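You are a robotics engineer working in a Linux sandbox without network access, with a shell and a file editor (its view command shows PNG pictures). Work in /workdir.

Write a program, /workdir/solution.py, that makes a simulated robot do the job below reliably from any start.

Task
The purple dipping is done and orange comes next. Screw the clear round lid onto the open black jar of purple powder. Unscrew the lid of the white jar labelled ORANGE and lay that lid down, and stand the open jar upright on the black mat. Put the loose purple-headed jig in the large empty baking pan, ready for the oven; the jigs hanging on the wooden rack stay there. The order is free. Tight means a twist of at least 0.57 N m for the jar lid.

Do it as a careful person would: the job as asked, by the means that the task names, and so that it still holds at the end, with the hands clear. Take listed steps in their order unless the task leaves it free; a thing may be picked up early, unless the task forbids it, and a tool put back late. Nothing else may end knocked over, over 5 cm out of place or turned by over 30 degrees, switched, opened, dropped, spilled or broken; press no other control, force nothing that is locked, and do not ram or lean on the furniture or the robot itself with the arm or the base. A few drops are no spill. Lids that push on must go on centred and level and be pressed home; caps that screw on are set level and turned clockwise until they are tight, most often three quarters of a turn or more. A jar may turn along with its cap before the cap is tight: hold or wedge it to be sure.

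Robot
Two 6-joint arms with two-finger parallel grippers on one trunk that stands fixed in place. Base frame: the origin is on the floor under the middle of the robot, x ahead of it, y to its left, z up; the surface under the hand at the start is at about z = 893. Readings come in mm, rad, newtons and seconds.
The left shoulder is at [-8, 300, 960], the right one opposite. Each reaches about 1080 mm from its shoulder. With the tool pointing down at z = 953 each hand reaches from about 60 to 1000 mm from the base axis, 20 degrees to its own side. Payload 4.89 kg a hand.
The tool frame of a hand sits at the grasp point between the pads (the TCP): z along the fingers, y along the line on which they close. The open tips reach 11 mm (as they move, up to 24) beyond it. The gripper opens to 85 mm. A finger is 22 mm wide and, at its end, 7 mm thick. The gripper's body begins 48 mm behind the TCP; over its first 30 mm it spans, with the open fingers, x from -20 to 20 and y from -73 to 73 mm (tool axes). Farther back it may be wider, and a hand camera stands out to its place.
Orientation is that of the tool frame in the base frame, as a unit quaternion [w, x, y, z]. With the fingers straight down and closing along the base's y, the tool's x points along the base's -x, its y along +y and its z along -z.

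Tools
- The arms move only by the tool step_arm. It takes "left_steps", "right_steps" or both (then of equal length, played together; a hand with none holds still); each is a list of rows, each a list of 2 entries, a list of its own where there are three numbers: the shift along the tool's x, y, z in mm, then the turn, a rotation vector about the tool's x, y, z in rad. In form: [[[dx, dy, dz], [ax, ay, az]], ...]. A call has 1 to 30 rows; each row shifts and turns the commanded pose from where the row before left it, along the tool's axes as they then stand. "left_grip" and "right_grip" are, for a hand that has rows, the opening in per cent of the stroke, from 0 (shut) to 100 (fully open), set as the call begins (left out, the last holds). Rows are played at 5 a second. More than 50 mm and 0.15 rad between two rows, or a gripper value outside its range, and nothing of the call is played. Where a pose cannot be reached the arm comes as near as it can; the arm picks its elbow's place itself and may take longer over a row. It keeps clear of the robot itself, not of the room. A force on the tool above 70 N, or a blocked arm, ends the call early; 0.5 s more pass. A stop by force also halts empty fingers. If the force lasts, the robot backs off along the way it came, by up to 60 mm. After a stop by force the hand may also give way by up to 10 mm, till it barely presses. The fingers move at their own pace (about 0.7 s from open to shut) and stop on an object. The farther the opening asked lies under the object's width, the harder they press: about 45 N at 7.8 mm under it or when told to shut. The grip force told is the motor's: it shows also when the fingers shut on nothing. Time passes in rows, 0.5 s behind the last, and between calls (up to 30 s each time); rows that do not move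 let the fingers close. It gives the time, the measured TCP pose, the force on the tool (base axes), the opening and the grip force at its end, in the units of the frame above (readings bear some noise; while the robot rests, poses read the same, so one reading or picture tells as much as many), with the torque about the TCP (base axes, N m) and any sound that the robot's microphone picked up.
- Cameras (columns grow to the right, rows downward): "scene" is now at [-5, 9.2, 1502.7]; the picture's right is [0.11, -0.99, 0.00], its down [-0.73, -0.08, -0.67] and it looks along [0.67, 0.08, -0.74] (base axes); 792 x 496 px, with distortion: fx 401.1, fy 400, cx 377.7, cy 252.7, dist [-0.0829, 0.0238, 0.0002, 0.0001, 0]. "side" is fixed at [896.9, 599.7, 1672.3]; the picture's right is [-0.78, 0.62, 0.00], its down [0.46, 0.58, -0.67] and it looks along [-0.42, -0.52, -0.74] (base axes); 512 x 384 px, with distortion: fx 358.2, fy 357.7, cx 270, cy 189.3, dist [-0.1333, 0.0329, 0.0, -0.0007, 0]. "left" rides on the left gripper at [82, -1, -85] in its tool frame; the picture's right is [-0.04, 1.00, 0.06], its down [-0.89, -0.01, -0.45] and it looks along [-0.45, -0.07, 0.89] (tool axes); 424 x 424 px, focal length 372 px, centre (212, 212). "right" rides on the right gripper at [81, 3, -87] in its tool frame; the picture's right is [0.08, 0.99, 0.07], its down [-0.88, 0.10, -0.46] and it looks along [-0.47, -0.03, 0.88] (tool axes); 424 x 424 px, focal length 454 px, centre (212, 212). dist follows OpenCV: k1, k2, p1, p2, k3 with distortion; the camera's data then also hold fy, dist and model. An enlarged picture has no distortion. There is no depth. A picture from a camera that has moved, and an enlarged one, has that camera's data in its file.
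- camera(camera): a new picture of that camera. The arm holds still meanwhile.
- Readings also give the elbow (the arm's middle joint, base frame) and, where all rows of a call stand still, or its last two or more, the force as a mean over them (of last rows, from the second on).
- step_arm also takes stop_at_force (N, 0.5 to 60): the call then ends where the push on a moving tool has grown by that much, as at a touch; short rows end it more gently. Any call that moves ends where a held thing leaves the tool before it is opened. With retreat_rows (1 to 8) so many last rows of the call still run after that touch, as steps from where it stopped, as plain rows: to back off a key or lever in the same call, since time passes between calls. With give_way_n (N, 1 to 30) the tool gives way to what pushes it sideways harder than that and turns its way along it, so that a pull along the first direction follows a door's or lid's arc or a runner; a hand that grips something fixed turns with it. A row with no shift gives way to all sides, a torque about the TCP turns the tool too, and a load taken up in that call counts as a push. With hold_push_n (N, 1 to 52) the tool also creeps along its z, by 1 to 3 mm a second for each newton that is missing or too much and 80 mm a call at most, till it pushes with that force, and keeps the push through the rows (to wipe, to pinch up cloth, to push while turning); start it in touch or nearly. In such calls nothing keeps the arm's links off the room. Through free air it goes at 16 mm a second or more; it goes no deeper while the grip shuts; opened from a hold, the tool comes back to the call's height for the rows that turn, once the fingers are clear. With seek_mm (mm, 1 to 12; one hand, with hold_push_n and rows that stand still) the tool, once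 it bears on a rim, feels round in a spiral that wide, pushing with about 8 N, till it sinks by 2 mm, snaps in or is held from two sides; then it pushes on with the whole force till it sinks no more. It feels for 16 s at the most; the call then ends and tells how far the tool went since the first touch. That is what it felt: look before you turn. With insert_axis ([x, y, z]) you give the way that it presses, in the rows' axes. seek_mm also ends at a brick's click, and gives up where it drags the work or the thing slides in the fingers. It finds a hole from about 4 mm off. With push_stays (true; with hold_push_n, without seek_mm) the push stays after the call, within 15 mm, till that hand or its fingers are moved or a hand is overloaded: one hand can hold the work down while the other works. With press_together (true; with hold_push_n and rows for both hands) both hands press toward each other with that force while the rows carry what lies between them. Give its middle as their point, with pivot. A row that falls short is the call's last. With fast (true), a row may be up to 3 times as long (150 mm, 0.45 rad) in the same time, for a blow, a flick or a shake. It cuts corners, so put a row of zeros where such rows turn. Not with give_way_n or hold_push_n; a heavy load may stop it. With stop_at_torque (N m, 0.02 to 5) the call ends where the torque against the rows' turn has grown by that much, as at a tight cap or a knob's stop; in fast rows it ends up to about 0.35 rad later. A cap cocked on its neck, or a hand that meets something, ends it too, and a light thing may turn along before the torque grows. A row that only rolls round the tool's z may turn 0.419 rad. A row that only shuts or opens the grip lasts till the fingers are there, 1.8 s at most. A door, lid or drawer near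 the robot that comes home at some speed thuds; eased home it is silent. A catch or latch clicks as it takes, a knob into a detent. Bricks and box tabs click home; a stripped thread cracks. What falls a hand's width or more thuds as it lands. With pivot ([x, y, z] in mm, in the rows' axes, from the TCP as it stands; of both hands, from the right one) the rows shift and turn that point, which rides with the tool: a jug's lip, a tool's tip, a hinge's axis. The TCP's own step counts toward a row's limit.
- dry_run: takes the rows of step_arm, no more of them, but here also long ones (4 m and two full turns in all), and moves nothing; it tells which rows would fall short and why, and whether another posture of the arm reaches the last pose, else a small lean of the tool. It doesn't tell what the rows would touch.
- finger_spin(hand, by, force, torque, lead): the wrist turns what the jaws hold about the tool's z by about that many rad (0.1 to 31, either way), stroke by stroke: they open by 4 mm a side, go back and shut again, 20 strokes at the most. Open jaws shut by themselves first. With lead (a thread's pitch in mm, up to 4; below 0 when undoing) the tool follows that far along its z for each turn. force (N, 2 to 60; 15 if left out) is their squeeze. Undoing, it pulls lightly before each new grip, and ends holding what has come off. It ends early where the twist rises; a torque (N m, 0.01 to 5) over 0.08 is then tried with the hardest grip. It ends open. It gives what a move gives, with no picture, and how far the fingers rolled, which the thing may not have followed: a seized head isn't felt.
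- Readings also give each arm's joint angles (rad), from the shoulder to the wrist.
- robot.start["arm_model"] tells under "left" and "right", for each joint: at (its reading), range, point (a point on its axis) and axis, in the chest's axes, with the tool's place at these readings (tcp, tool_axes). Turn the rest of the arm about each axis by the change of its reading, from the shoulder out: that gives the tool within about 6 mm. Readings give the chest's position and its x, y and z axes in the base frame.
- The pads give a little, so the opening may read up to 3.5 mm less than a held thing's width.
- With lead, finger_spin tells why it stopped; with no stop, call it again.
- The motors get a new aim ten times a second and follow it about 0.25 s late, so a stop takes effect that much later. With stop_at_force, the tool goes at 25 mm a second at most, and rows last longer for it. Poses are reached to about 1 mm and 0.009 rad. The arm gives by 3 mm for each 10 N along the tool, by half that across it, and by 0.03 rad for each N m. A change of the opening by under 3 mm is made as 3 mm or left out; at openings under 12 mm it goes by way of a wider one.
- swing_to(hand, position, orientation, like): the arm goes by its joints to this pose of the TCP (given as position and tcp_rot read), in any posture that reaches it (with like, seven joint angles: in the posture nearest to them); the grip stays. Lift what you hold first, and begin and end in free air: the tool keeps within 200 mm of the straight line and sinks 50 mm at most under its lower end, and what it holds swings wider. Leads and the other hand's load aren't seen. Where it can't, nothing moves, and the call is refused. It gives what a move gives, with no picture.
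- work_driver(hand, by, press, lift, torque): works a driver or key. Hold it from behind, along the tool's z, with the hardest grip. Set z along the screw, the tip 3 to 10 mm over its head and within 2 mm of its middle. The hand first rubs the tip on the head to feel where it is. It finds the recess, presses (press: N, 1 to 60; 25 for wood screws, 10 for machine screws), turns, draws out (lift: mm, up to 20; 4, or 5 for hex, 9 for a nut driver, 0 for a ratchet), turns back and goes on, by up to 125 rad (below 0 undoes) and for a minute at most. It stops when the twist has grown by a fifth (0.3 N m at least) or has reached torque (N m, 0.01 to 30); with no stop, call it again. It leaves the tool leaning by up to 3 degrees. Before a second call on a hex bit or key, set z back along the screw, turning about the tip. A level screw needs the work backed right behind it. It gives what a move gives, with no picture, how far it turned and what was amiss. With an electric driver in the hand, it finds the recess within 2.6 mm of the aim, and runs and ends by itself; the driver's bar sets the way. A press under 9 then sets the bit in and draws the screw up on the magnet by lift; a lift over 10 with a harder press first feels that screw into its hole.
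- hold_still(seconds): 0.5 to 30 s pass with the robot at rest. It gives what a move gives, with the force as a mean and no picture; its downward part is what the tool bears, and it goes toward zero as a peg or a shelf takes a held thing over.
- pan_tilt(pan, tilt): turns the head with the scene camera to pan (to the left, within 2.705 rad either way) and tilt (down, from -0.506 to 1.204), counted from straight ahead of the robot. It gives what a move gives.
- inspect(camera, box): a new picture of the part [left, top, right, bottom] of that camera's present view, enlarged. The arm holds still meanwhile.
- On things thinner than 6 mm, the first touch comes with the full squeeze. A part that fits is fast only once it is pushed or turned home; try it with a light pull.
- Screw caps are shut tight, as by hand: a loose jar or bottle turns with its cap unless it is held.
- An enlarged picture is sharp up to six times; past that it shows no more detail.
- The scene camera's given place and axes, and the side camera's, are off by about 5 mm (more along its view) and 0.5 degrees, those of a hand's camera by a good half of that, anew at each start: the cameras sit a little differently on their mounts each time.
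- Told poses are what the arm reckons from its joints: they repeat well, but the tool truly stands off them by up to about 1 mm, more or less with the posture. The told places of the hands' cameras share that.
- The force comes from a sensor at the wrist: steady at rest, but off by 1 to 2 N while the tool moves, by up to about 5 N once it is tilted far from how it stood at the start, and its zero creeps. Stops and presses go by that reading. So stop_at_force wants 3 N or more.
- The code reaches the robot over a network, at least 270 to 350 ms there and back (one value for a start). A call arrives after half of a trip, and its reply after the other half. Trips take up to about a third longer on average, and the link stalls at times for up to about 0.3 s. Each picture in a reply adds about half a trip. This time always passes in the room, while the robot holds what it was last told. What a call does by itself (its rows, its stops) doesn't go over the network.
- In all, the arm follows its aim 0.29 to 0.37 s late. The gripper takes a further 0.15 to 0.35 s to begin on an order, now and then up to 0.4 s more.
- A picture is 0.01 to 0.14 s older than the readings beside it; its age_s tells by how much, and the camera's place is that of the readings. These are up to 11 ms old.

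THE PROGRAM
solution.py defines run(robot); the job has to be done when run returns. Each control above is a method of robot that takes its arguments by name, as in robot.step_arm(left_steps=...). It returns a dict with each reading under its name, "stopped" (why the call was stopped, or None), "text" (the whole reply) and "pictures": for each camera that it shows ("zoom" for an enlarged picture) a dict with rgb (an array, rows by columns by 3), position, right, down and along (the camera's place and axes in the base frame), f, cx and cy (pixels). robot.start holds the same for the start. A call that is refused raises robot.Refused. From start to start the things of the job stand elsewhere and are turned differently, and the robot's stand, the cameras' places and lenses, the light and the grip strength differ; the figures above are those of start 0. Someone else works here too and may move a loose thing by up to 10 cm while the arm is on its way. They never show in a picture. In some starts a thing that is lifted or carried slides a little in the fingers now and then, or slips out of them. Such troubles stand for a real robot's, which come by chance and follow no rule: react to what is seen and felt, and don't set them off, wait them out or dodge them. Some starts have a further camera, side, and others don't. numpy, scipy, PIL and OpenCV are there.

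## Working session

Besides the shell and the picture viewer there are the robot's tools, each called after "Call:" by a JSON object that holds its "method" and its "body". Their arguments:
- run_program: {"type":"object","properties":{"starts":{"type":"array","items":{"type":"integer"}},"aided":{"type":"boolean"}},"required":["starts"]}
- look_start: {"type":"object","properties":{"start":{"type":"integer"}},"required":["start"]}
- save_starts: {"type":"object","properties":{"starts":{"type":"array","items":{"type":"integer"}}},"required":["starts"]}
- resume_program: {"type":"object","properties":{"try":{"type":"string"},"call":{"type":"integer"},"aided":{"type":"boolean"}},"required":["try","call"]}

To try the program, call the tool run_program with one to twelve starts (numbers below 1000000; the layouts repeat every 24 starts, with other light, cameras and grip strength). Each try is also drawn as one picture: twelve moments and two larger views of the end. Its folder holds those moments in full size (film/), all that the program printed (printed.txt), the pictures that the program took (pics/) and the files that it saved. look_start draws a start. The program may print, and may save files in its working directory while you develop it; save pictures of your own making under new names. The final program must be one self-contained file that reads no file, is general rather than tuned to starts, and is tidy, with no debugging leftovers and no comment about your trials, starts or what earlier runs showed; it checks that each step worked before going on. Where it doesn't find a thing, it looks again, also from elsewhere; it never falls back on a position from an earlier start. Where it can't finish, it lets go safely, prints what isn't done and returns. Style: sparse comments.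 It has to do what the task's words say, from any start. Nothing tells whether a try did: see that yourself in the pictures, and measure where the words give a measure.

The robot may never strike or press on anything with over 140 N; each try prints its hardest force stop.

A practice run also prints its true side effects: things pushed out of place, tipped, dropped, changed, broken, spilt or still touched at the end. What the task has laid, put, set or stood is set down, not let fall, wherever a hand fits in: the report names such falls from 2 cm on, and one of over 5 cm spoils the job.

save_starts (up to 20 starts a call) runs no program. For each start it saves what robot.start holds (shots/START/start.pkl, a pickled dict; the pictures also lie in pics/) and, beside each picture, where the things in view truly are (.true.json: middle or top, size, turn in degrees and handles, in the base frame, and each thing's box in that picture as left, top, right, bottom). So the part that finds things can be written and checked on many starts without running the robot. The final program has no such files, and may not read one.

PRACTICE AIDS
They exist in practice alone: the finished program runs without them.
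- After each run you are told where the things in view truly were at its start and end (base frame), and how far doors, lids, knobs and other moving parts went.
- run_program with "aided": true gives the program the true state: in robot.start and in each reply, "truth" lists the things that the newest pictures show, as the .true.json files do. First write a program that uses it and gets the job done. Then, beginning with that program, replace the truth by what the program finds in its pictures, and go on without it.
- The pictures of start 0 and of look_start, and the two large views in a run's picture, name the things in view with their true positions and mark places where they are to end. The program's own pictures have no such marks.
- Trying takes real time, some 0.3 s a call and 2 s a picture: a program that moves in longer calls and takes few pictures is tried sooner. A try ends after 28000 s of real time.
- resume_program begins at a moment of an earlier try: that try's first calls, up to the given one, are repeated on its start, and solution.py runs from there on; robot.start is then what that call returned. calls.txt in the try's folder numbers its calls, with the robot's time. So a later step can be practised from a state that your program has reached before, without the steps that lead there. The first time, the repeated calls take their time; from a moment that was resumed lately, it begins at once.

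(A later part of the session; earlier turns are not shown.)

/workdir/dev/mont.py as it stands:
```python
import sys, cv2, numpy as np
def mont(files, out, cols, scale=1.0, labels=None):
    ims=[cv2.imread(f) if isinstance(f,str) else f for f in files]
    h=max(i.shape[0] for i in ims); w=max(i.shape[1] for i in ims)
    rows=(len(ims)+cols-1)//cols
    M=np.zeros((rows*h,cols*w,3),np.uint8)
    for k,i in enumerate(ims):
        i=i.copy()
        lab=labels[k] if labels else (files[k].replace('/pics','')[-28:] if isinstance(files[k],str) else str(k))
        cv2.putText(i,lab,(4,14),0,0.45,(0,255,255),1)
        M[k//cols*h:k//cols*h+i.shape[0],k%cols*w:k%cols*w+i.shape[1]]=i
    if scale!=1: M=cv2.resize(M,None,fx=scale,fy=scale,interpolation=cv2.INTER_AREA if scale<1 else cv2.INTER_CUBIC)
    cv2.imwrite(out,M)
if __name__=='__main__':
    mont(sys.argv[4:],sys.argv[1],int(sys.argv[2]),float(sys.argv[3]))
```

Call:
{"method": "run_program", "body": {"starts": [1501,2502,3503,4512,5521,6530,7539,8548,9557,10567,11576,12585]}}

```text
start 1501: the program ran to its end; ended at 615 s after 247 calls; force stops 0; side effects: none; picture: runs/037_start1501/film.png
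truly, at the start (base frame, mm): powder paint jar middle [609.0, -56.0, 922.0], turned 45.0 degrees; powder paint jar middle [719.0, -268.0, 920.0], turned 176.0 degrees; black bench mat top [677.0, 14.0, 891.0], turned -174.0 degrees; freshly painted jig middle [789.0, -197.0, 893.0], turned -173.0 degrees; baking pan middle [572.0, 394.0, 896.0], turned 99.0 degrees; tweezers leg middle [602.0, -175.0, 896.0], turned to -0.0 degrees (shut 0.0, open 4.0); long tweezers middle [610.0, -166.0, 895.0], turned 10.0 degrees; jar lid middle [719.0, -268.0, 949.0], turned 176.0 degrees; jar lid middle [569.0, 60.0, 896.0], turned -174.0 degrees; spare masking pin middle [638.0, -148.0, 892.0], turned -90.0 degrees; spare masking pin middle [624.0, -112.0, 892.0], turned -87.0 degrees; ball jig middle [668.0, 39.0, 894.0], turned -130.0 degrees; spare masking pin middle [594.0, -14.0, 892.0], turned -66.0 degrees; ball jig middle [699.0, 45.0, 894.0], turned -168.0 degrees; foam-lined jig box lid middle [753.0, 70.0, 913.0], turned to -0.0 degrees (shut 0.0, open 150.0); bench mat middle [677.0, 12.0, 889.0], turned -173.0 degrees
truly, at the end (base frame, mm): powder paint jar middle [609.0, -57.0, 922.0], turned 45.0 degrees; powder paint jar middle [629.0, 144.0, 922.0], turned 176.0 degrees; black bench mat top [677.0, 14.0, 891.0], turned -174.0 degrees; freshly painted jig middle [556.0, 366.0, 896.0], turned -177.0 degrees; baking pan middle [572.0, 394.0, 896.0], turned 99.0 degrees; fan switch middle [427.0, 665.0, 798.0], turned to -0.0 degrees (shut 0.0, open 50.0); locking forceps middle [590.0, 646.0, 890.0], turned -126.0 degrees; forceps handle middle [616.0, 646.0, 890.0], turned to -0.0 degrees (shut 0.0, open 30.0)
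truly, parts that move: tweezers leg turns from 0 (shut) to 4 (open) degrees: -0 at the start, -0 to -0 on the way, -0 at the end; foam-lined jig box lid turns from 0 (shut) to 150 (open) degrees: -0 at the start, -0 to -0 on the way, -0 at the end; left oven door turns from 0 (shut) to 105 (open) degrees: 0 at the start, 0 to 0 on the way, 0 at the end; flat parts box lid turns from 0 (shut) to 150 (open) degrees: -0 at the start, -0 to -0 on the way, -0 at the end; fan switch turns from 0 (shut) to 50 (open) degrees: -0 at the start, -0 to -0 on the way, -0 at the end; forceps handle turns from 0 (shut) to 30 (open) degrees: -0 at the start, -0 to -0 on the way, -0 at the end
Setback in survey: the mat was not felt
The purple jar is shut with 0.80 N m.
Done: screwing the clear lid onto the purple jar.
Done: unscrewing the orange jar's lid and laying it down.
Done: standing the open orange jar on the mat.
Done: putting the jig in the baking pan.

start 2502: the program ran to its end; ended at 491 s after 219 calls; force stops 0; side effects: none; picture: runs/037_start2502/film.png
truly, at the start (base frame, mm): powder paint jar middle [598.0, 161.0, 786.0], turned 92.0 degrees; powder paint jar middle [698.0, -222.0, 784.0], turned -167.0 degrees; black bench mat top [652.0, 37.0, 756.0], turned -174.0 degrees; freshly painted jig middle [760.0, -167.0, 758.0], turned -173.0 degrees; baking pan middle [538.0, 401.0, 760.0], turned -83.0 degrees; jar lid middle [548.0, 81.0, 760.0], turned -174.0 degrees; jar lid middle [698.0, -222.0, 812.0], turned -167.0 degrees; tweezers leg middle [580.0, -144.0, 760.0], turned to -0.0 degrees (shut 0.0, open 4.0); long tweezers middle [588.0, -135.0, 759.0], turned 10.0 degrees; ball jig middle [643.0, 61.0, 758.0], turned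 -130.0 degrees; foam-lined jig box lid middle [725.0, 90.0, 775.0], turned to -0.0 degrees (shut 0.0, open 150.0); ball jig middle [673.0, 66.0, 758.0], turned -168.0 degrees; hard foam pad middle [725.0, 94.0, 764.0], turned -173.0 degrees; foam-lined jig box middle [723.0, 111.0, 763.0], turned -173.0 degrees; spare masking pin middle [614.0, -118.0, 757.0], turned -90.0 degrees; spare masking pin middle [601.0, -84.0, 757.0], turned -88.0 degrees
truly, at the end (base frame, mm): powder paint jar middle [598.0, 160.0, 786.0], turned 92.0 degrees; powder paint jar middle [556.0, -45.0, 786.0], turned -167.0 degrees; black bench mat top [652.0, 36.0, 756.0], turned -174.0 degrees; freshly painted jig middle [536.0, 385.0, 760.0], turned -172.0 degrees; baking pan middle [538.0, 401.0, 760.0], turned -83.0 degrees; forceps handle middle [552.0, 613.0, 755.0], turned to -0.0 degrees (shut 0.0, open 30.0); locking forceps middle [536.0, 632.0, 755.0], turned -176.0 degrees; jig with eyes middle [708.0, -578.0, 1047.0], turned 157.0 degrees; jig with eyes middle [689.0, -625.0, 1047.0], turned 157.0 degrees; fan switch middle [414.0, 660.0, 676.0], turned to -0.0 degrees (shut 0.0, open 50.0); wooden jig rack middle [692.0, -604.0, 967.0], turned -113.0 degrees; jig with eyes middle [750.0, -478.0, 1047.0], turned 157.0 degrees; fire extinguisher middle [504.0, -811.0, 965.0], turned -174.0 degrees
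truly, parts that move: tweezers leg turns from 0 (shut) to 4 (open) degrees: -0 at the start, -0 to -0 on the way, -0 at the end; foam-lined jig box lid turns from 0 (shut) to 150 (open) degrees: -0 at the start, -0 to -0 on the way, -0 at the end; forceps handle turns from 0 (shut) to 30 (open) degrees: -0 at the start, -0 to -0 on the way, -0 at the end; flat parts box lid turns from 0 (shut) to 150 (open) degrees: -0 at the start, -0 to -0 on the way, -0 at the end; fan switch turns from 0 (shut) to 50 (open) degrees: -0 at the start, -0 to -0 on the way, -0 at the end; left oven door turns from 0 (shut) to 105 (open) degrees: 0 at the start, 0 to 0 on the way, 0 at the end
The purple jar is shut with 0.97 N m.
Done: screwing the clear lid onto the purple jar.
Done: unscrewing the orange jar's lid and laying it down.
Done: standing the open orange jar on the mat.
Done: putting the jig in the baking pan.

start 3503: the program ran to its end; ended at 485 s after 211 calls; force stops 0; side effects: none; picture: runs/037_start3503/film.png
truly, at the start (base frame, mm): powder paint jar middle [483.0, -176.0, 917.0], turned -49.0 degrees; powder paint jar middle [579.0, -415.0, 914.0], turned 160.0 degrees; black bench mat top [637.0, -123.0, 882.0], turned 173.0 degrees; freshly painted jig middle [705.0, -380.0, 884.0], turned 174.0 degrees; baking pan middle [590.0, 319.0, 887.0], turned -56.0 degrees; jar lid middle [579.0, -415.0, 947.0], turned 160.0 degrees; tweezers leg middle [518.0, -316.0, 887.0], turned to -0.0 degrees (shut 0.0, open 4.0); long tweezers middle [529.0, -312.0, 887.0], turned -18.0 degrees; spare masking pin middle [554.0, -288.0, 883.0], turned -103.0 degrees; spare masking pin middle [548.0, -245.0, 883.0], turned -101.0 degrees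; left oven door middle [716.0, -636.0, 1051.0], turned to 0.0 degrees (shut 0.0, open 105.0); jar lid middle [531.0, -46.0, 888.0], turned 173.0 degrees; flat parts box lid middle [713.0, -287.0, 899.0], turned to -0.0 degrees (shut 0.0, open 150.0); flat parts box middle [712.0, -284.0, 888.0], turned -153.0 degrees; split ring middle [717.0, -290.0, 887.0], turned 173.0 degrees; spare masking pin middle [540.0, -131.0, 883.0], turned -79.0 degrees
truly, at the end (base frame, mm): powder paint jar middle [483.0, -176.0, 917.0], turned -49.0 degrees; powder paint jar middle [560.0, -67.0, 917.0], turned 159.0 degrees; black bench mat top [637.0, -123.0, 882.0], turned 173.0 degrees; freshly painted jig middle [591.0, 323.0, 892.0], turned 138.0 degrees; baking pan middle [591.0, 319.0, 887.0], turned -56.0 degrees; tweezers leg middle [518.0, -316.0, 887.0], turned to -0.0 degrees (shut 0.0, open 4.0); long tweezers middle [530.0, -312.0, 887.0], turned -18.0 degrees; jar lid middle [483.0, -176.0, 950.0], turned -97.0 degrees; spare masking pin middle [554.0, -288.0, 883.0], turned -103.0 degrees; spare masking pin middle [548.0, -245.0, 883.0], turned -101.0 degrees
truly, parts that move: tweezers leg turns from 0 (shut) to 4 (open) degrees: -0 at the start, -0 to -0 on the way, -0 at the end; left oven door turns from 0 (shut) to 105 (open) degrees: 0 at the start, 0 to 0 on the way, 0 at the end; flat parts box lid turns from 0 (shut) to 150 (open) degrees: -0 at the start, -0 to -0 on the way, -0 at the end; foam-lined jig box lid turns from 0 (shut) to 150 (open) degrees: -0 at the start, -0 to -0 on the way, -0 at the end; forceps handle turns from 0 (shut) to 30 (open) degrees: -0 at the start, -0 to -0 on the way, -0 at the end
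The purple jar is shut with 0.83 N m.
Done: screwing the clear lid onto the purple jar.
Done: unscrewing the orange jar's lid and laying it down.
Done: standing the open orange jar on the mat.
Done: putting the jig in the baking pan.

start 4512: the program ran to its end; ended at 462 s after 195 calls; force stops 0; side effects: none; picture: runs/037_start4512/film.png
truly, at the start (base frame, mm): powder paint jar middle [523.0, -172.0, 930.0], turned 94.0 degrees; powder paint jar middle [591.0, -389.0, 928.0], turned -175.0 degrees; black bench mat top [616.0, -109.0, 895.0], turned 178.0 degrees; freshly painted jig middle [704.0, -356.0, 898.0], turned 179.0 degrees; baking pan middle [562.0, 284.0, 901.0], turned 6.0 degrees; jar lid middle [591.0, -389.0, 960.0], turned -175.0 degrees; tweezers leg middle [518.0, -316.0, 900.0], turned to -0.0 degrees (shut 0.0, open 4.0); long tweezers middle [529.0, -310.0, 900.0], turned -11.0 degrees; jar lid middle [505.0, -41.0, 901.0], turned 178.0 degrees; spare masking pin middle [547.0, -278.0, 897.0], turned -99.0 degrees; spare masking pin middle [538.0, -237.0, 897.0], turned -96.0 degrees; spare masking pin middle [520.0, -125.0, 897.0], turned -75.0 degrees; flat parts box lid middle [705.0, -265.0, 912.0], turned to -0.0 degrees (shut 0.0, open 150.0); ball jig middle [610.0, -80.0, 899.0], turned -138.0 degrees; flat parts box middle [704.0, -262.0, 901.0], turned -149.0 degrees; split ring middle [710.0, -268.0, 900.0], turned 178.0 degrees
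truly, at the end (base frame, mm): powder paint jar middle [522.0, -171.0, 930.0], turned 93.0 degrees; powder paint jar middle [582.0, 20.0, 930.0], turned -174.0 degrees; black bench mat top [616.0, -109.0, 895.0], turned 178.0 degrees; freshly painted jig middle [557.0, 277.0, 901.0], turned 177.0 degrees; baking pan middle [562.0, 284.0, 901.0], turned 6.0 degrees; tweezers leg middle [519.0, -316.0, 900.0], turned to -0.0 degrees (shut 0.0, open 4.0); long tweezers middle [529.0, -310.0, 900.0], turned -11.0 degrees; jar lid middle [522.0, -171.0, 963.0], turned -93.0 degrees; spare masking pin middle [547.0, -278.0, 897.0], turned -99.0 degrees; spare masking pin middle [538.0, -237.0, 897.0], turned -96.0 degrees; forceps handle middle [607.0, 553.0, 895.0], turned to -0.0 degrees (shut 0.0, open 30.0); locking forceps middle [618.0, 579.0, 895.0], turned 122.0 degrees; fan switch middle [447.0, 639.0, 801.0], turned to -0.0 degrees (shut 0.0, open 50.0)
truly, parts that move: tweezers leg turns from 0 (shut) to 4 (open) degrees: -0 at the start, -0 to -0 on the way, -0 at the end; flat parts box lid turns from 0 (shut) to 150 (open) degrees: -0 at the start, -0 to -0 on the way, -0 at the end; left oven door turns from 0 (shut) to 105 (open) degrees: 0 at the start, 0 to 0 on the way, 0 at the end; forceps handle turns from 0 (shut) to 30 (open) degrees: -0 at the start, -0 to -0 on the way, -0 at the end; fan switch turns from 0 (shut) to 50 (open) degrees: -0 at the start, -0 to -0 on the way, -0 at the end; foam-lined jig box lid turns from 0 (shut) to 150 (open) degrees: -0 at the start, -0 to -0 on the way, -0 at the end
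The purple jar is shut with 0.82 N m.
Done: screwing the clear lid onto the purple jar.
Done: unscrewing the orange jar's lid and laying it down.
Done: standing the open orange jar on the mat.
Done: putting the jig in the baking pan.

start 5521: the program ran to its end; ended at 475 s after 201 calls; force stops 0; side effects: none; picture: runs/037_start5521/film.png
truly, at the start (base frame, mm): powder paint jar middle [500.0, -221.0, 912.0], turned -9.0 degrees; powder paint jar middle [602.0, -439.0, 910.0], turned -178.0 degrees; black bench mat top [639.0, -126.0, 878.0], turned 176.0 degrees; freshly painted jig middle [718.0, -376.0, 880.0], turned 177.0 degrees; baking pan middle [591.0, 262.0, 883.0], turned -96.0 degrees; jig with eyes middle [644.0, -724.0, 1212.0], turned 147.0 degrees; jar lid middle [602.0, -439.0, 942.0], turned -178.0 degrees; jar lid middle [532.0, -55.0, 883.0], turned 176.0 degrees; left oven door middle [741.0, -629.0, 1044.0], turned to 0.0 degrees (shut 0.0, open 105.0); spare masking pin middle [544.0, -139.0, 879.0], turned -77.0 degrees; ball jig middle [634.0, -97.0, 881.0], turned -140.0 degrees; bench mat middle [639.0, -128.0, 876.0], turned 176.0 degrees; ball jig middle [669.0, -97.0, 881.0], turned -179.0 degrees; tweezers leg middle [558.0, -311.0, 882.0], turned to -0.0 degrees (shut 0.0, open 4.0); long tweezers middle [571.0, -309.0, 882.0], turned -28.0 degrees; foam-lined jig box lid middle [732.0, -81.0, 899.0], turned to -0.0 degrees (shut 0.0, open 150.0)
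truly, at the end (base frame, mm): powder paint jar middle [499.0, -220.0, 912.0], turned -10.0 degrees; powder paint jar middle [571.0, -66.0, 912.0], turned -178.0 degrees; black bench mat top [640.0, -126.0, 878.0], turned 176.0 degrees; freshly painted jig middle [569.0, 250.0, 883.0], turned 175.0 degrees; baking pan middle [591.0, 262.0, 883.0], turned -96.0 degrees; jar lid middle [499.0, -220.0, 945.0], turned -95.0 degrees; tweezers leg middle [558.0, -311.0, 882.0], turned to -0.0 degrees (shut 0.0, open 4.0); forceps handle middle [588.0, 506.0, 877.0], turned to -0.0 degrees (shut 0.0, open 30.0); long tweezers middle [571.0, -309.0, 882.0], turned -28.0 degrees; locking forceps middle [600.0, 532.0, 877.0], turned 117.0 degrees; spare masking pin middle [565.0, -292.0, 879.0], turned -101.0 degrees; fan switch middle [499.0, 623.0, 786.0], turned to -0.0 degrees (shut 0.0, open 50.0)
truly, parts that move: left oven door turns from 0 (shut) to 105 (open) degrees: 0 at the start, 0 to 0 on the way, 0 at the end; tweezers leg turns from 0 (shut) to 4 (open) degrees: -0 at the start, -0 to -0 on the way, -0 at the end; foam-lined jig box lid turns from 0 (shut) to 150 (open) degrees: -0 at the start, -0 to -0 on the way, -0 at the end; forceps handle turns from 0 (shut) to 30 (open) degrees: -0 at the start, -0 to -0 on the way, -0 at the end; fan switch turns from 0 (shut) to 50 (open) degrees: -0 at the start, -0 to -0 on the way, -0 at the end; flat parts box lid turns from 0 (shut) to 150 (open) degrees: -0 at the start, -0 to -0 on the way, -0 at the end
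The purple jar is shut with 0.84 N m.
Done: screwing the clear lid onto the purple jar.
Done: unscrewing the orange jar's lid and laying it down.
Done: standing the open orange jar on the mat.
Done: putting the jig in the baking pan.

start 6530: the program ran to its end; ended at 484 s after 213 calls; force stops 0; side effects: none; picture: runs/037_start6530/film.png
truly, at the start (base frame, mm): powder paint jar middle [579.0, -95.0, 986.0], turned 154.0 degrees; powder paint jar middle [685.0, -306.0, 983.0], turned 175.0 degrees; black bench mat top [716.0, -21.0, 952.0], turned 179.0 degrees; freshly painted jig middle [798.0, -263.0, 954.0], turned 179.0 degrees; baking pan middle [608.0, 405.0, 958.0], turned 74.0 degrees; jar lid middle [607.0, 43.0, 958.0], turned 179.0 degrees; jar lid middle [685.0, -306.0, 1015.0], turned 175.0 degrees; spare masking pin middle [624.0, -38.0, 953.0], turned -74.0 degrees; tweezers leg middle [621.0, -159.0, 957.0], turned to -0.0 degrees (shut 0.0, open 4.0); long tweezers middle [633.0, -156.0, 957.0], turned -25.0 degrees; spare masking pin middle [652.0, -187.0, 953.0], turned -98.0 degrees; spare masking pin middle [642.0, -147.0, 953.0], turned -95.0 degrees
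truly, at the end (base frame, mm): powder paint jar middle [578.0, -96.0, 986.0], turned 154.0 degrees; powder paint jar middle [636.0, 23.0, 986.0], turned 175.0 degrees; black bench mat top [716.0, -21.0, 952.0], turned 179.0 degrees; freshly painted jig middle [608.0, 406.0, 958.0], turned 178.0 degrees; baking pan middle [608.0, 405.0, 958.0], turned 74.0 degrees
truly, parts that move: tweezers leg turns from 0 (shut) to 4 (open) degrees: -0 at the start, -0 to -0 on the way, -0 at the end; foam-lined jig box lid turns from 0 (shut) to 150 (open) degrees: -0 at the start, -0 to -0 on the way, -0 at the end; flat parts box lid turns from 0 (shut) to 150 (open) degrees: -0 at the start, -0 to -0 on the way, -0 at the end; left oven door turns from 0 (shut) to 105 (open) degrees: 0 at the start, 0 to 0 on the way, 0 at the end; forceps handle turns from 0 (shut) to 30 (open) degrees: -0 at the start, -0 to -0 on the way, -0 at the end
The purple jar is shut with 0.85 N m.
Done: screwing the clear lid onto the purple jar.
Done: unscrewing the orange jar's lid and laying it down.
Done: standing the open orange jar on the mat.
Done: putting the jig in the baking pan.

start 7539: the program ran to its end; ended at 482 s after 216 calls; force stops 0; side effects: none; picture: runs/037_start7539/film.png
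truly, at the start (base frame, mm): powder paint jar middle [500.0, -148.0, 917.0], turned 106.0 degrees; powder paint jar middle [642.0, -427.0, 914.0], turned 157.0 degrees; black bench mat top [653.0, -145.0, 882.0], turned 174.0 degrees; freshly painted jig middle [725.0, -400.0, 884.0], turned 175.0 degrees; baking pan middle [637.0, 216.0, 887.0], turned -3.0 degrees; jar lid middle [642.0, -427.0, 947.0], turned 157.0 degrees; jig with eyes middle [641.0, -751.0, 1221.0], turned 145.0 degrees; jar lid middle [545.0, -70.0, 887.0], turned 174.0 degrees; tweezers leg middle [561.0, -345.0, 886.0], turned to -0.0 degrees (shut 0.0, open 4.0); long tweezers middle [567.0, -333.0, 886.0], turned 23.0 degrees; spare masking pin middle [573.0, -311.0, 883.0], turned -102.0 degrees; left oven door middle [742.0, -657.0, 1051.0], turned to 0.0 degrees (shut 0.0, open 105.0); spare masking pin middle [566.0, -269.0, 883.0], turned -99.0 degrees; spare masking pin middle [556.0, -155.0, 883.0], turned -78.0 degrees; jig with eyes middle [570.0, -854.0, 1221.0], turned 145.0 degrees; ball jig middle [648.0, -115.0, 885.0], turned -142.0 degrees
truly, at the end (base frame, mm): powder paint jar middle [500.0, -148.0, 917.0], turned 106.0 degrees; powder paint jar middle [629.0, -12.0, 917.0], turned 159.0 degrees; black bench mat top [652.0, -145.0, 882.0], turned 174.0 degrees; freshly painted jig middle [625.0, 216.0, 887.0], turned 172.0 degrees; baking pan middle [637.0, 216.0, 887.0], turned -3.0 degrees; long tweezers middle [567.0, -333.0, 886.0], turned 23.0 degrees; tweezers leg middle [561.0, -345.0, 886.0], turned to -0.0 degrees (shut 0.0, open 4.0); spare masking pin middle [573.0, -311.0, 883.0], turned -102.0 degrees; jar lid middle [500.0, -148.0, 949.0],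 turned -89.0 degrees; spare masking pin middle [566.0, -269.0, 883.0], turned -99.0 degrees; fan switch middle [531.0, 618.0, 789.0], turned to -0.0 degrees (shut 0.0, open 50.0); spare masking pin middle [556.0, -155.0, 883.0], turned -78.0 degrees
truly, parts that move: tweezers leg turns from 0 (shut) to 4 (open) degrees: -0 at the start, -0 to -0 on the way, -0 at the end; left oven door turns from 0 (shut) to 105 (open) degrees: 0 at the start, 0 to 0 on the way, 0 at the end; flat parts box lid turns from 0 (shut) to 150 (open) degrees: -0 at the start, -0 to -0 on the way, -0 at the end; fan switch turns from 0 (shut) to 50 (open) degrees: -0 at the start, -0 to -0 on the way, -0 at the end; foam-lined jig box lid turns from 0 (shut) to 150 (open) degrees: -0 at the start, -0 to -0 on the way, -0 at the end
The purple jar is shut with 1.00 N m.
Done: screwing the clear lid onto the purple jar.
Done: unscrewing the orange jar's lid and laying it down.
Done: standing the open orange jar on the mat.
Done: putting the jig in the baking pan.

start 8548: the program ran to its end; ended at 500 s after 215 calls; force stops 0; side effects: none; picture: runs/037_start8548/film.png
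truly, at the start (base frame, mm): powder paint jar middle [620.0, 225.0, 1043.0], turned 62.0 degrees; powder paint jar middle [697.0, -279.0, 1040.0], turned -169.0 degrees; black bench mat top [667.0, 28.0, 1008.0], turned -175.0 degrees; freshly painted jig middle [778.0, -210.0, 1010.0], turned -174.0 degrees; baking pan middle [570.0, 392.0, 1014.0], turned 14.0 degrees; spare masking pin middle [606.0, -109.0, 1009.0], turned -88.0 degrees; long tweezers middle [621.0, -177.0, 1013.0], turned 19.0 degrees; tweezers leg middle [613.0, -188.0, 1013.0], turned to -0.0 degrees (shut 0.0, open 4.0); spare masking pin middle [620.0, -149.0, 1009.0], turned -91.0 degrees; spare masking pin middle [574.0, 0.0, 1009.0], turned -67.0 degrees; jar lid middle [548.0, 81.0, 1013.0], turned -175.0 degrees; jar lid middle [697.0, -279.0, 1072.0], turned -169.0 degrees; bench mat middle [667.0, 27.0, 1006.0], turned -174.0 degrees; ball jig middle [657.0, 56.0, 1011.0], turned -131.0 degrees; ball jig middle [691.0, 62.0, 1011.0], turned -169.0 degrees; flat parts box lid middle [776.0, -115.0, 1026.0], turned to -0.0 degrees (shut 0.0, open 150.0)
truly, at the end (base frame, mm): powder paint jar middle [620.0, 225.0, 1043.0], turned 62.0 degrees; powder paint jar middle [579.0, -62.0, 1043.0], turned -168.0 degrees; black bench mat top [667.0, 28.0, 1008.0], turned -175.0 degrees; freshly painted jig middle [564.0, 386.0, 1014.0], turned -180.0 degrees; baking pan middle [570.0, 392.0, 1014.0], turned 14.0 degrees; forceps handle middle [552.0, 678.0, 1007.0], turned to -0.0 degrees (shut 0.0, open 30.0); locking forceps middle [532.0, 700.0, 1007.0], turned -176.0 degrees; jar lid middle [620.0, 225.0, 1075.0], turned -84.0 degrees
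truly, parts that move: tweezers leg turns from 0 (shut) to 4 (open) degrees: -0 at the start, -0 to -0 on the way, -0 at the end; flat parts box lid turns from 0 (shut) to 150 (open) degrees: -0 at the start, -0 to -0 on the way, -0 at the end; forceps handle turns from 0 (shut) to 30 (open) degrees: -0 at the start, -0 to -0 on the way, -0 at the end; foam-lined jig box lid turns from 0 (shut) to 150 (open) degrees: -0 at the start, -0 to -0 on the way, -0 at the end; left oven door turns from 0 (shut) to 105 (open) degrees: 0 at the start, 0 to 0 on the way, 0 at the end
The purple jar is shut with 0.89 N m.
Done: screwing the clear lid onto the purple jar.
Done: unscrewing the orange jar's lid and laying it down.
Done: standing the open orange jar on the mat.
Done: putting the jig in the baking pan.

start 9557: the program ran to its end; ended at 610 s after 260 calls; force stops 0; side effects: none; picture: runs/037_start9557/film.png
truly, at the start (base frame, mm): powder paint jar middle [542.0, -119.0, 1023.0], turned 1.0 degrees; powder paint jar middle [630.0, -320.0, 1020.0], turned 166.0 degrees; black bench mat top [622.0, -27.0, 988.0], turned -177.0 degrees; freshly painted jig middle [734.0, -270.0, 990.0], turned -177.0 degrees; baking pan middle [532.0, 380.0, 994.0], turned 86.0 degrees; jar lid middle [503.0, 32.0, 993.0], turned -177.0 degrees; spare masking pin middle [526.0, -52.0, 989.0], turned -70.0 degrees; ball jig middle [613.0, 2.0, 991.0], turned -133.0 degrees; long tweezers middle [535.0, -224.0, 993.0], turned 7.0 degrees; tweezers leg middle [525.0, -233.0, 993.0], turned to -0.0 degrees (shut 0.0, open 4.0); bench mat middle [622.0, -29.0, 986.0], turned -177.0 degrees; ball jig middle [648.0, 6.0, 991.0], turned -171.0 degrees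; spare masking pin middle [554.0, -165.0, 989.0], turned -91.0 degrees; spare masking pin middle [567.0, -206.0, 989.0], turned -94.0 degrees; jar lid middle [630.0, -320.0, 1053.0], turned 166.0 degrees; foam-lined jig box lid middle [711.0, 31.0, 1012.0], turned to -0.0 degrees (shut 0.0, open 150.0)
truly, at the end (base frame, mm): powder paint jar middle [554.0, -114.0, 1023.0], turned 43.0 degrees; powder paint jar middle [543.0, -7.0, 1023.0], turned 165.0 degrees; black bench mat top [622.0, -27.0, 988.0], turned -177.0 degrees; freshly painted jig middle [520.0, 378.0, 993.0], turned -171.0 degrees; baking pan middle [532.0, 380.0, 994.0], turned 86.0 degrees; forceps handle middle [524.0, 581.0, 987.0], turned to -0.0 degrees (shut 0.0, open 30.0); locking forceps middle [514.0, 609.0, 987.0], turned 164.0 degrees; tweezers leg middle [525.0, -233.0, 993.0], turned to -0.0 degrees (shut 0.0, open 4.0); long tweezers middle [535.0, -224.0, 993.0], turned 7.0 degrees; spare masking pin middle [567.0, -206.0, 989.0], turned -94.0 degrees; jig with eyes middle [702.0, -635.0, 1369.0], turned 154.0 degrees; jar lid middle [554.0, -114.0, 1059.0], turned -130.0 degrees; spare masking pin middle [554.0, -165.0, 989.0], turned -91.0 degrees
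truly, parts that move: tweezers leg turns from 0 (shut) to 4 (open) degrees: -0 at the start, -0 to -0 on the way, -0 at the end; foam-lined jig box lid turns from 0 (shut) to 150 (open) degrees: -0 at the start, -0 to -0 on the way, -0 at the end; forceps handle turns from 0 (shut) to 30 (open) degrees: -0 at the start, -0 to -0 on the way, -0 at the end; flat parts box lid turns from 0 (shut) to 150 (open) degrees: -0 at the start, -0 to -0 on the way, -0 at the end; left oven door turns from 0 (shut) to 105 (open) degrees: 0 at the start, 0 to 0 on the way, 0 at the end
Setback in shut_purple_jar: stopped in row 2 (right hand): the force on the tool changed by as much as was asked; the commanded pose now lies on the row's line, as far along as the tool got
Setback in shut_purple_jar: there is no room to hold the jar
Setback in shut_purple_jar: there is no room to hold the jar
Setback in shut_purple_jar: there is no room to hold the jar
Setback in shut_purple_jar: there is no room to hold the jar
Setback in shut_purple_jar: there is no room to hold the jar
Not done: screwing the clear lid onto the purple jar.
Done: unscrewing the orange jar's lid and laying it down.
Done: standing the open orange jar on the mat.
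Done: putting the jig in the baking pan.

start 10567: the program ran to its end; ended at 545 s after 235 calls; force stops 0; side effects: none; picture: runs/037_start10567/film.png
truly, at the start (base frame, mm): powder paint jar middle [551.0, -56.0, 874.0], turned -170.0 degrees; powder paint jar middle [671.0, -267.0, 871.0], turned -176.0 degrees; black bench mat top [658.0, 7.0, 843.0], turned -178.0 degrees; freshly painted jig middle [753.0, -203.0, 845.0], turned -177.0 degrees; baking pan middle [551.0, 407.0, 848.0], turned 150.0 degrees; jar lid middle [671.0, -267.0, 900.0], turned -176.0 degrees; left oven door middle [799.0, -425.0, 1004.0], turned to 0.0 degrees (shut 0.0, open 105.0); jig with eyes middle [722.0, -519.0, 1167.0], turned 153.0 degrees; jar lid middle [556.0, 59.0, 848.0], turned -178.0 degrees; tweezers leg middle [574.0, -170.0, 847.0], turned to -0.0 degrees (shut 0.0, open 4.0); long tweezers middle [582.0, -162.0, 847.0], turned 6.0 degrees; spare masking pin middle [576.0, -14.0, 844.0], turned -70.0 degrees; jig with eyes middle [674.0, -616.0, 1167.0], turned 153.0 degrees; ball jig middle [651.0, 32.0, 846.0], turned -134.0 degrees; ball jig middle [681.0, 36.0, 846.0], turned -172.0 degrees; bench mat middle [658.0, 5.0, 842.0], turned -177.0 degrees
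truly, at the end (base frame, mm): powder paint jar middle [551.0, -57.0, 874.0], turned -170.0 degrees; powder paint jar middle [618.0, 136.0, 874.0], turned -175.0 degrees; black bench mat top [658.0, 7.0, 843.0], turned -178.0 degrees; freshly painted jig middle [555.0, 407.0, 848.0], turned 176.0 degrees; baking pan middle [551.0, 407.0, 848.0], turned 150.0 degrees; forceps handle middle [587.0, 518.0, 842.0], turned to -0.0 degrees (shut 0.0, open 30.0); locking forceps middle [584.0, 543.0, 842.0], turned 149.0 degrees; jig with eyes middle [674.0, -616.0, 1167.0], turned 153.0 degrees; jig with eyes middle [651.0, -662.0, 1167.0], turned 153.0 degrees; extinguisher strap middle [471.0, -801.0, 1082.0], turned to 0.0 degrees (shut 0.0, open 110.0); jig with eyes middle [722.0, -519.0, 1167.0], turned 153.0 degrees; wooden jig rack middle [656.0, -642.0, 1077.0], turned -117.0 degrees; fan switch middle [459.0, 652.0, 755.0], turned to -0.0 degrees (shut 0.0, open 50.0); fire extinguisher middle [453.0, -837.0, 1075.0], turned -178.0 degrees
truly, parts that move: left oven door turns from 0 (shut) to 105 (open) degrees: 0 at the start, 0 to 0 on the way, 0 at the end; tweezers leg turns from 0 (shut) to 4 (open) degrees: -0 at the start, -0 to -0 on the way, -0 at the end; flat parts box lid turns from 0 (shut) to 150 (open) degrees: -0 at the start, -0 to -0 on the way, -0 at the end; forceps handle turns from 0 (shut) to 30 (open) degrees: -0 at the start, -0 to -0 on the way, -0 at the end; extinguisher strap turns from 0 (shut) to 110 (open) degrees: 0 at the start, 0 to 0 on the way, 0 at the end; fan switch turns from 0 (shut) to 50 (open) degrees: -0 at the start, -0 to -0 on the way, -0 at the end; foam-lined jig box lid turns from 0 (shut) to 150 (open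) degrees: -0 at the start, -0 to -0 on the way, -0 at the end
The purple jar is shut with 1.08 N m.
Done: screwing the clear lid onto the purple jar.
Done: unscrewing the orange jar's lid and laying it down.
Done: standing the open orange jar on the mat.
Done: putting the jig in the baking pan.

start 11576: the program ran to its end; ended at 519 s after 221 calls; force stops 0; side effects: none; picture: runs/037_start11576/film.png
truly, at the start (base frame, mm): powder paint jar middle [599.0, 175.0, 855.0], turned 115.0 degrees; powder paint jar middle [692.0, -252.0, 852.0], turned -158.0 degrees; black bench mat top [679.0, 37.0, 823.0], turned -176.0 degrees; freshly painted jig middle [783.0, -179.0, 825.0], turned -176.0 degrees; baking pan middle [594.0, 411.0, 828.0], turned 76.0 degrees; jar lid middle [692.0, -252.0, 882.0], turned -158.0 degrees; left oven door middle [836.0, -406.0, 980.0], turned to 0.0 degrees (shut 0.0, open 105.0); tweezers leg middle [597.0, -148.0, 827.0], turned to -0.0 degrees (shut 0.0, open 4.0); long tweezers middle [605.0, -140.0, 827.0], turned 8.0 degrees; spare masking pin middle [633.0, -124.0, 824.0], turned -93.0 degrees; spare masking pin middle [621.0, -87.0, 824.0], turned -90.0 degrees; flat parts box lid middle [775.0, -96.0, 837.0], turned to -0.0 degrees (shut 0.0, open 150.0); split ring middle [779.0, -98.0, 827.0], turned -176.0 degrees; flat parts box middle [773.0, -94.0, 828.0], turned -143.0 degrees; split ring middle [800.0, -87.0, 827.0], turned -176.0 degrees; wooden jig rack middle [695.0, -634.0, 1051.0], turned -115.0 degrees
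truly, at the end (base frame, mm): powder paint jar middle [600.0, 175.0, 855.0], turned 116.0 degrees; powder paint jar middle [575.0, -44.0, 855.0], turned -158.0 degrees; black bench mat top [679.0, 37.0, 823.0], turned -176.0 degrees; freshly painted jig middle [588.0, 399.0, 828.0], turned -179.0 degrees; baking pan middle [594.0, 411.0, 828.0], turned 76.0 degrees; jig with eyes middle [713.0, -607.0, 1138.0], turned 155.0 degrees; jig with eyes middle [690.0, -655.0, 1138.0], turned 155.0 degrees; wooden jig rack middle [695.0, -634.0, 1051.0], turned -115.0 degrees; jig with eyes middle [760.0, -505.0, 1138.0], turned 155.0 degrees; forceps handle middle [660.0, 575.0, 822.0], turned to -0.0 degrees (shut 0.0, open 30.0); fan switch middle [455.0, 698.0, 737.0], turned to -0.0 degrees (shut 0.0, open 50.0); locking forceps middle [649.0, 599.0, 822.0], turned 166.0 degrees
truly, parts that move: left oven door turns from 0 (shut) to 105 (open) degrees: 0 at the start, 0 to 0 on the way, 0 at the end; tweezers leg turns from 0 (shut) to 4 (open) degrees: -0 at the start, -0 to -0 on the way, -0 at the end; flat parts box lid turns from 0 (shut) to 150 (open) degrees: -0 at the start, -0 to -0 on the way, -0 at the end; fan switch turns from 0 (shut) to 50 (open) degrees: -0 at the start, -0 to -0 on the way, -0 at the end; forceps handle turns from 0 (shut) to 30 (open) degrees: -0 at the start, -0 to -0 on the way, -0 at the end; foam-lined jig box lid turns from 0 (shut) to 150 (open) degrees: -0 at the start, -0 to -0 on the way, -0 at the end
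The purple jar is shut with 0.81 N m.
Done: screwing the clear lid onto the purple jar.
Done: unscrewing the orange jar's lid and laying it down.
Done: standing the open orange jar on the mat.
Done: putting the jig in the baking pan.

start 12585: the program ran to its end; ended at 553 s after 235 calls; force stops 0; side effects: none; picture: runs/037_start12585/film.png
truly, at the start (base frame, mm): powder paint jar middle [631.0, -65.0, 885.0], turned -27.0 degrees; powder paint jar middle [671.0, -320.0, 882.0], turned -162.0 degrees; black bench mat top [685.0, -11.0, 851.0], turned -180.0 degrees; freshly painted jig middle [782.0, -251.0, 853.0], turned -178.0 degrees; baking pan middle [613.0, 407.0, 856.0], turned 73.0 degrees; jar lid middle [671.0, -320.0, 914.0], turned -162.0 degrees; left oven door middle [823.0, -496.0, 1012.0], turned to 0.0 degrees (shut 0.0, open 105.0); jig with eyes middle [735.0, -596.0, 1175.0], turned 151.0 degrees; jig with eyes middle [677.0, -702.0, 1175.0], turned 151.0 degrees; jar lid middle [575.0, 50.0, 856.0], turned -180.0 degrees; tweezers leg middle [629.0, -160.0, 855.0], turned to -0.0 degrees (shut 0.0, open 4.0); long tweezers middle [636.0, -150.0, 855.0], turned 19.0 degrees; wooden jig rack middle [656.0, -729.0, 1086.0], turned -119.0 degrees; flat parts box lid middle [779.0, -160.0, 866.0], turned to -0.0 degrees (shut 0.0, open 150.0); powder paint jar middle [981.0, -508.0, 1198.0], turned -168.0 degrees; flat parts box middle [777.0, -157.0, 856.0], turned -146.0 degrees
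truly, at the end (base frame, mm): powder paint jar middle [631.0, -65.0, 885.0], turned -28.0 degrees; powder paint jar middle [650.0, 114.0, 885.0], turned -162.0 degrees; black bench mat top [685.0, -11.0, 851.0], turned -180.0 degrees; freshly painted jig middle [599.0, 406.0, 856.0], turned 173.0 degrees; baking pan middle [613.0, 407.0, 856.0], turned 73.0 degrees; jig with eyes middle [735.0, -596.0, 1175.0], turned 151.0 degrees; jig with eyes middle [677.0, -702.0, 1175.0], turned 151.0 degrees
truly, parts that move: left oven door turns from 0 (shut) to 105 (open) degrees: 0 at the start, 0 to 0 on the way, 0 at the end; tweezers leg turns from 0 (shut) to 4 (open) degrees: -0 at the start, -0 to -0 on the way, -0 at the end; flat parts box lid turns from 0 (shut) to 150 (open) degrees: -0 at the start, -0 to -0 on the way, -0 at the end; right oven door turns from 0 (shut) to 105 (open) degrees: 0 at the start, 0 to 0 on the way, 0 at the end; foam-lined jig box lid turns from 0 (shut) to 150 (open) degrees: -0 at the start, -0 to -0 on the way, -0 at the end; forceps handle turns from 0 (shut) to 30 (open) degrees: -0 at the start, -0 to -0 on the way, -0 at the end
The purple jar is shut with 0.91 N m.
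Done: screwing the clear lid onto the purple jar.
Done: unscrewing the orange jar's lid and laying it down.
Done: standing the open orange jar on the mat.
Done: putting the jig in the baking pan.
```

View /workdir/runs/037_start9557/film.png

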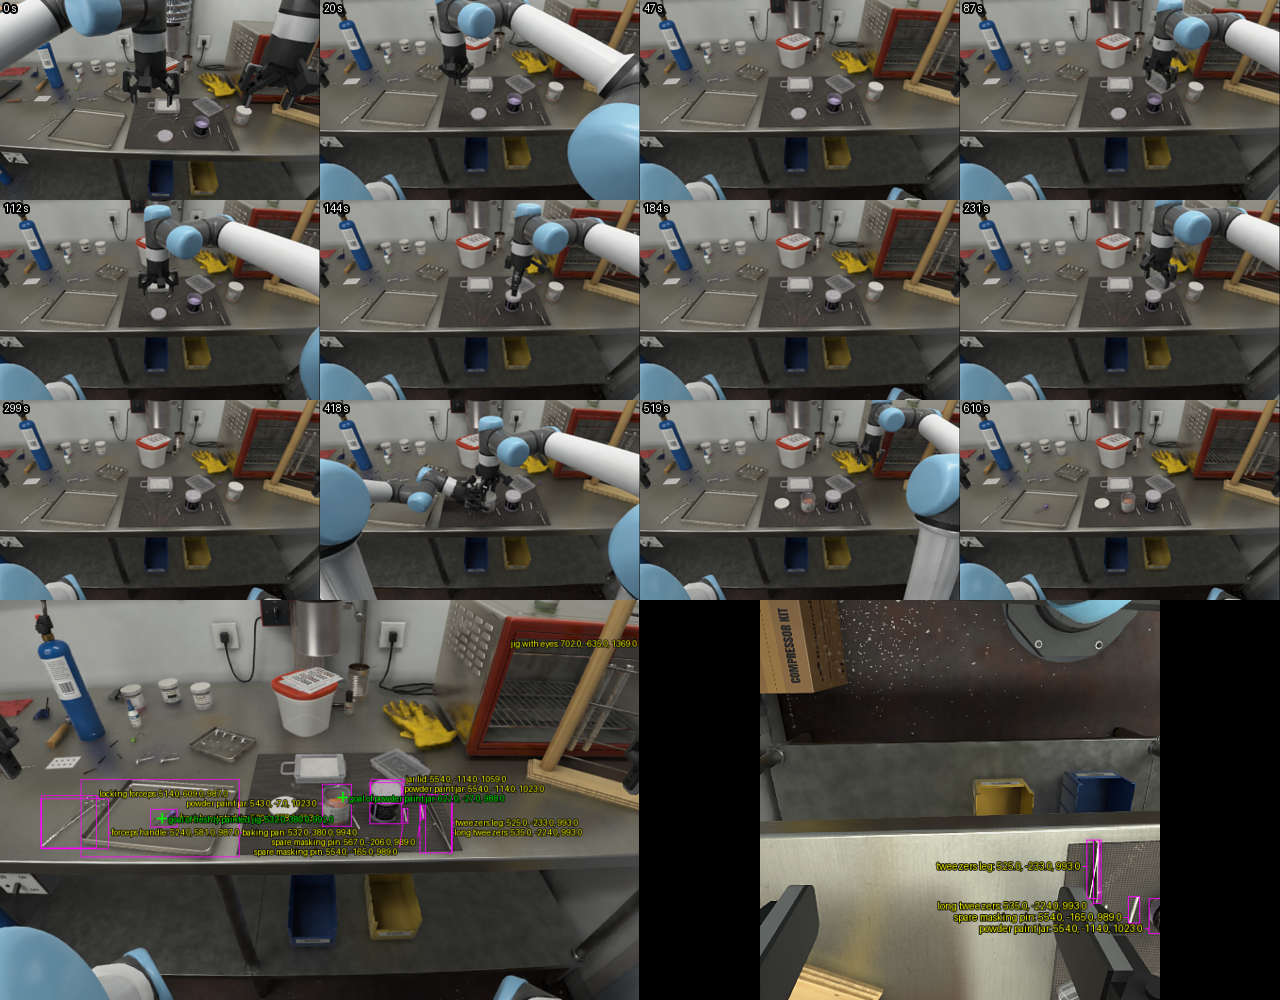

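```bash
cd /workdir && cp solution.py dev/solution_037.py && sed -n 1,125p runs/037_start9557/calls.txt | cut -c1-170; ls runs/037_start9557/pics | tr '\n' ' '
```

```text
1 0.2 s camera
2 0.8 s camera
3 1.3 s camera
4 6.4 s step_arm
5 8.6 s step_arm
6 10.1 s pan_tilt
7 10.4 s camera
8 15.2 s inspect
9 20.3 s step_arm
10 22.6 s step_arm
11 26.7 s step_arm
12 33.7 s step_arm
13 35.8 s step_arm
14 37.3 s step_arm
15 41.5 s step_arm
16 46.8 s inspect
17 47.6 s inspect
18 48.6 s inspect
19 53.6 s step_arm
20 55.9 s step_arm
21 56.2 s camera
22 62.0 s step_arm
23 62.5 s camera
24 68.3 s step_arm
25 68.7 s camera
26 74.5 s step_arm
27 74.8 s camera
28 80.7 s step_arm
29 81.1 s camera
30 86.9 s step_arm
31 87.2 s camera
32 93.1 s step_arm
33 93.4 s camera
34 99.2 s step_arm
35 99.6 s camera
36 101.6 s step_arm
37 103.0 s step_arm
38 105.5 s step_arm
39 106.7 s step_arm
40 107.9 s step_arm
41 112.0 s step_arm
42 112.4 s camera
43 116.8 s step_arm
44 119.0 s step_arm
45 121.5 s step_arm
46 122.7 s step_arm
47 123.9 s step_arm
48 124.3 s camera
49 127.1 s step_arm
50 129.1 s step_arm
51 131.7 s step_arm
52 133.0 s step_arm
53 136.6 s step_arm
54 136.9 s camera
55 138.9 s step_arm
56 141.6 s step_arm
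57 143.2 s step_arm
58 144.3 s step_arm
59 147.3 s step_arm
60 147.6 s inspect
61 152.5 s inspect
62 156.9 s step_arm
63 157.3 s camera
64 163.1 s step_arm
65 163.4 s camera
66 165.8 s step_arm
67 167.2 s step_arm
68 171.4 s step_arm
69 172.7 s step_arm
70 175.6 s step_arm
71 178.0 s step_arm
72 179.9 s step_arm
73 181.2 s step_arm
74 184.4 s step_arm
75 184.7 s inspect
76 189.5 s inspect
77 193.9 s step_arm
78 194.2 s camera
79 200.9 s step_arm
80 201.3 s camera
81 203.4 s step_arm
82 204.8 s step_arm
83 208.9 s step_arm
84 210.1 s step_arm
85 212.1 s step_arm
86 214.7 s step_arm
87 216.6 s step_arm
88 217.8 s step_arm
89 221.2 s step_arm
90 221.6 s inspect
91 226.5 s inspect
92 230.9 s step_arm
93 231.2 s camera
94 237.9 s step_arm
95 238.3 s camera
96 240.4 s step_arm
97 241.8 s step_arm
98 245.9 s step_arm
99 247.2 s step_arm
100 249.1 s step_arm
101 251.5 s step_arm
102 253.5 s step_arm
103 254.8 s step_arm
104 257.9 s step_arm
105 258.3 s inspect
106 263.1 s inspect
107 266.7 s step_arm
108 267.1 s camera
109 272.9 s step_arm
110 273.3 s camera
111 275.3 s step_arm
112 276.8 s step_arm
113 280.7 s step_arm
114 281.9 s step_arm
115 284.0 s step_arm
116 286.5 s step_arm
117 288.5 s step_arm
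118 289.7 s step_arm
119 292.9 s step_arm
120 294.3 s step_arm
121 294.7 s inspect
122 299.2 s inspect
123 303.5 s step_arm
124 303.9 s camera
125 310.6 s step_arm
000_left.json 000_left.png 000_right.json 000_right.png 000_scene.json 000_scene.png 000_side.json 000_side.png 001_scene.json 001_scene.png 002_left.json 002_left.png 003_right.json 003_right.png 008_scene.json 008_scene.png 009_zoom.json 009_zoom.png 021_zoom.json 021_zoom.png 023_zoom.json 023_zoom.png 024_zoom.json 024_zoom.png 028_right.json 028_right.png 031_right.json 031_right.png 034_right.json 034_right.png 037_right.json 037_right.png 040_right.json 040_right.png 043_right.json 043_right.png 046_right.json 046_right.png 049_right.json 049_right.png 058_right.json 058_right.png 065_right.json 065_right.png 073_right.json 073_right.png 080_zoom.json 080_zoom.png 081_zoom.json 081_zoom.png 084_right.json 084_right.png 087_right.json 087_right.png 099_zoom.json 099_zoom.png 100_zoom.json 100_zoom.png 102_right.json 102_right.png 105_right.json 105_right.png 117_zoom.json 117_zoom.png 118_zoom.json 118_zoom.png 121_right.json 121_right.png 123_right.json 123_right.png 134_zoom.json 134_zoom.png 135_zoom.json 135_zoom.png 138_right.json 138_right.png 140_right.json 140_right.png 152_zoom.json 152_zoom.png 153_zoom.json 153_zoom.png 156_right.json 156_right.png 158_right.json 158_right.png 169_zoom.json 169_zoom.png 170_zoom.json 170_zoom.png 173_right.json 173_right.png 180_right.json 180_right.png 191_right.json 191_right.png 199_right.json 199_right.png 253_right.json 253_right.png 258_right.json 258_right.png 260_zoom.json 260_zoom.png 261_zoom.json 261_zoom.png 262_zoom.json 262_zoom.png 265_right.json 265_right.png 268_right.json 268_right.png 282_zoom.json 282_zoom.png 283_zoom.json 283_zoom.png 284_zoom.json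 284_zoom.png 286_left.json 286_left.png 288_left.json 288_left.png 297_zoom.json 297_zoom.png 303_zoom.json 303_zoom.png 304_zoom.json 304_zoom.png 
```

```bash
cd /workdir/runs/037_start9557/pics && python3 ../../../dev/mont.py /tmp/m.png 4 0.8 028_right.png 031_right.png 034_right.png 037_right.png 040_right.png 043_right.png 046_right.png 049_right.png 058_right.png 065_right.png 073_right.png 084_right.png; python3 ../../../dev/mont.py /tmp/m2.png 2 0.8 009_zoom.png 021_zoom.png 024_zoom.png 080_zoom.png; ls ../film
```

```text
00_0s.png
01_20s.png
02_47s.png
03_87s.png
04_112s.png
05_144s.png
06_184s.png
07_231s.png
08_299s.png
09_418s.png
10_519s.png
11_610s.png
```

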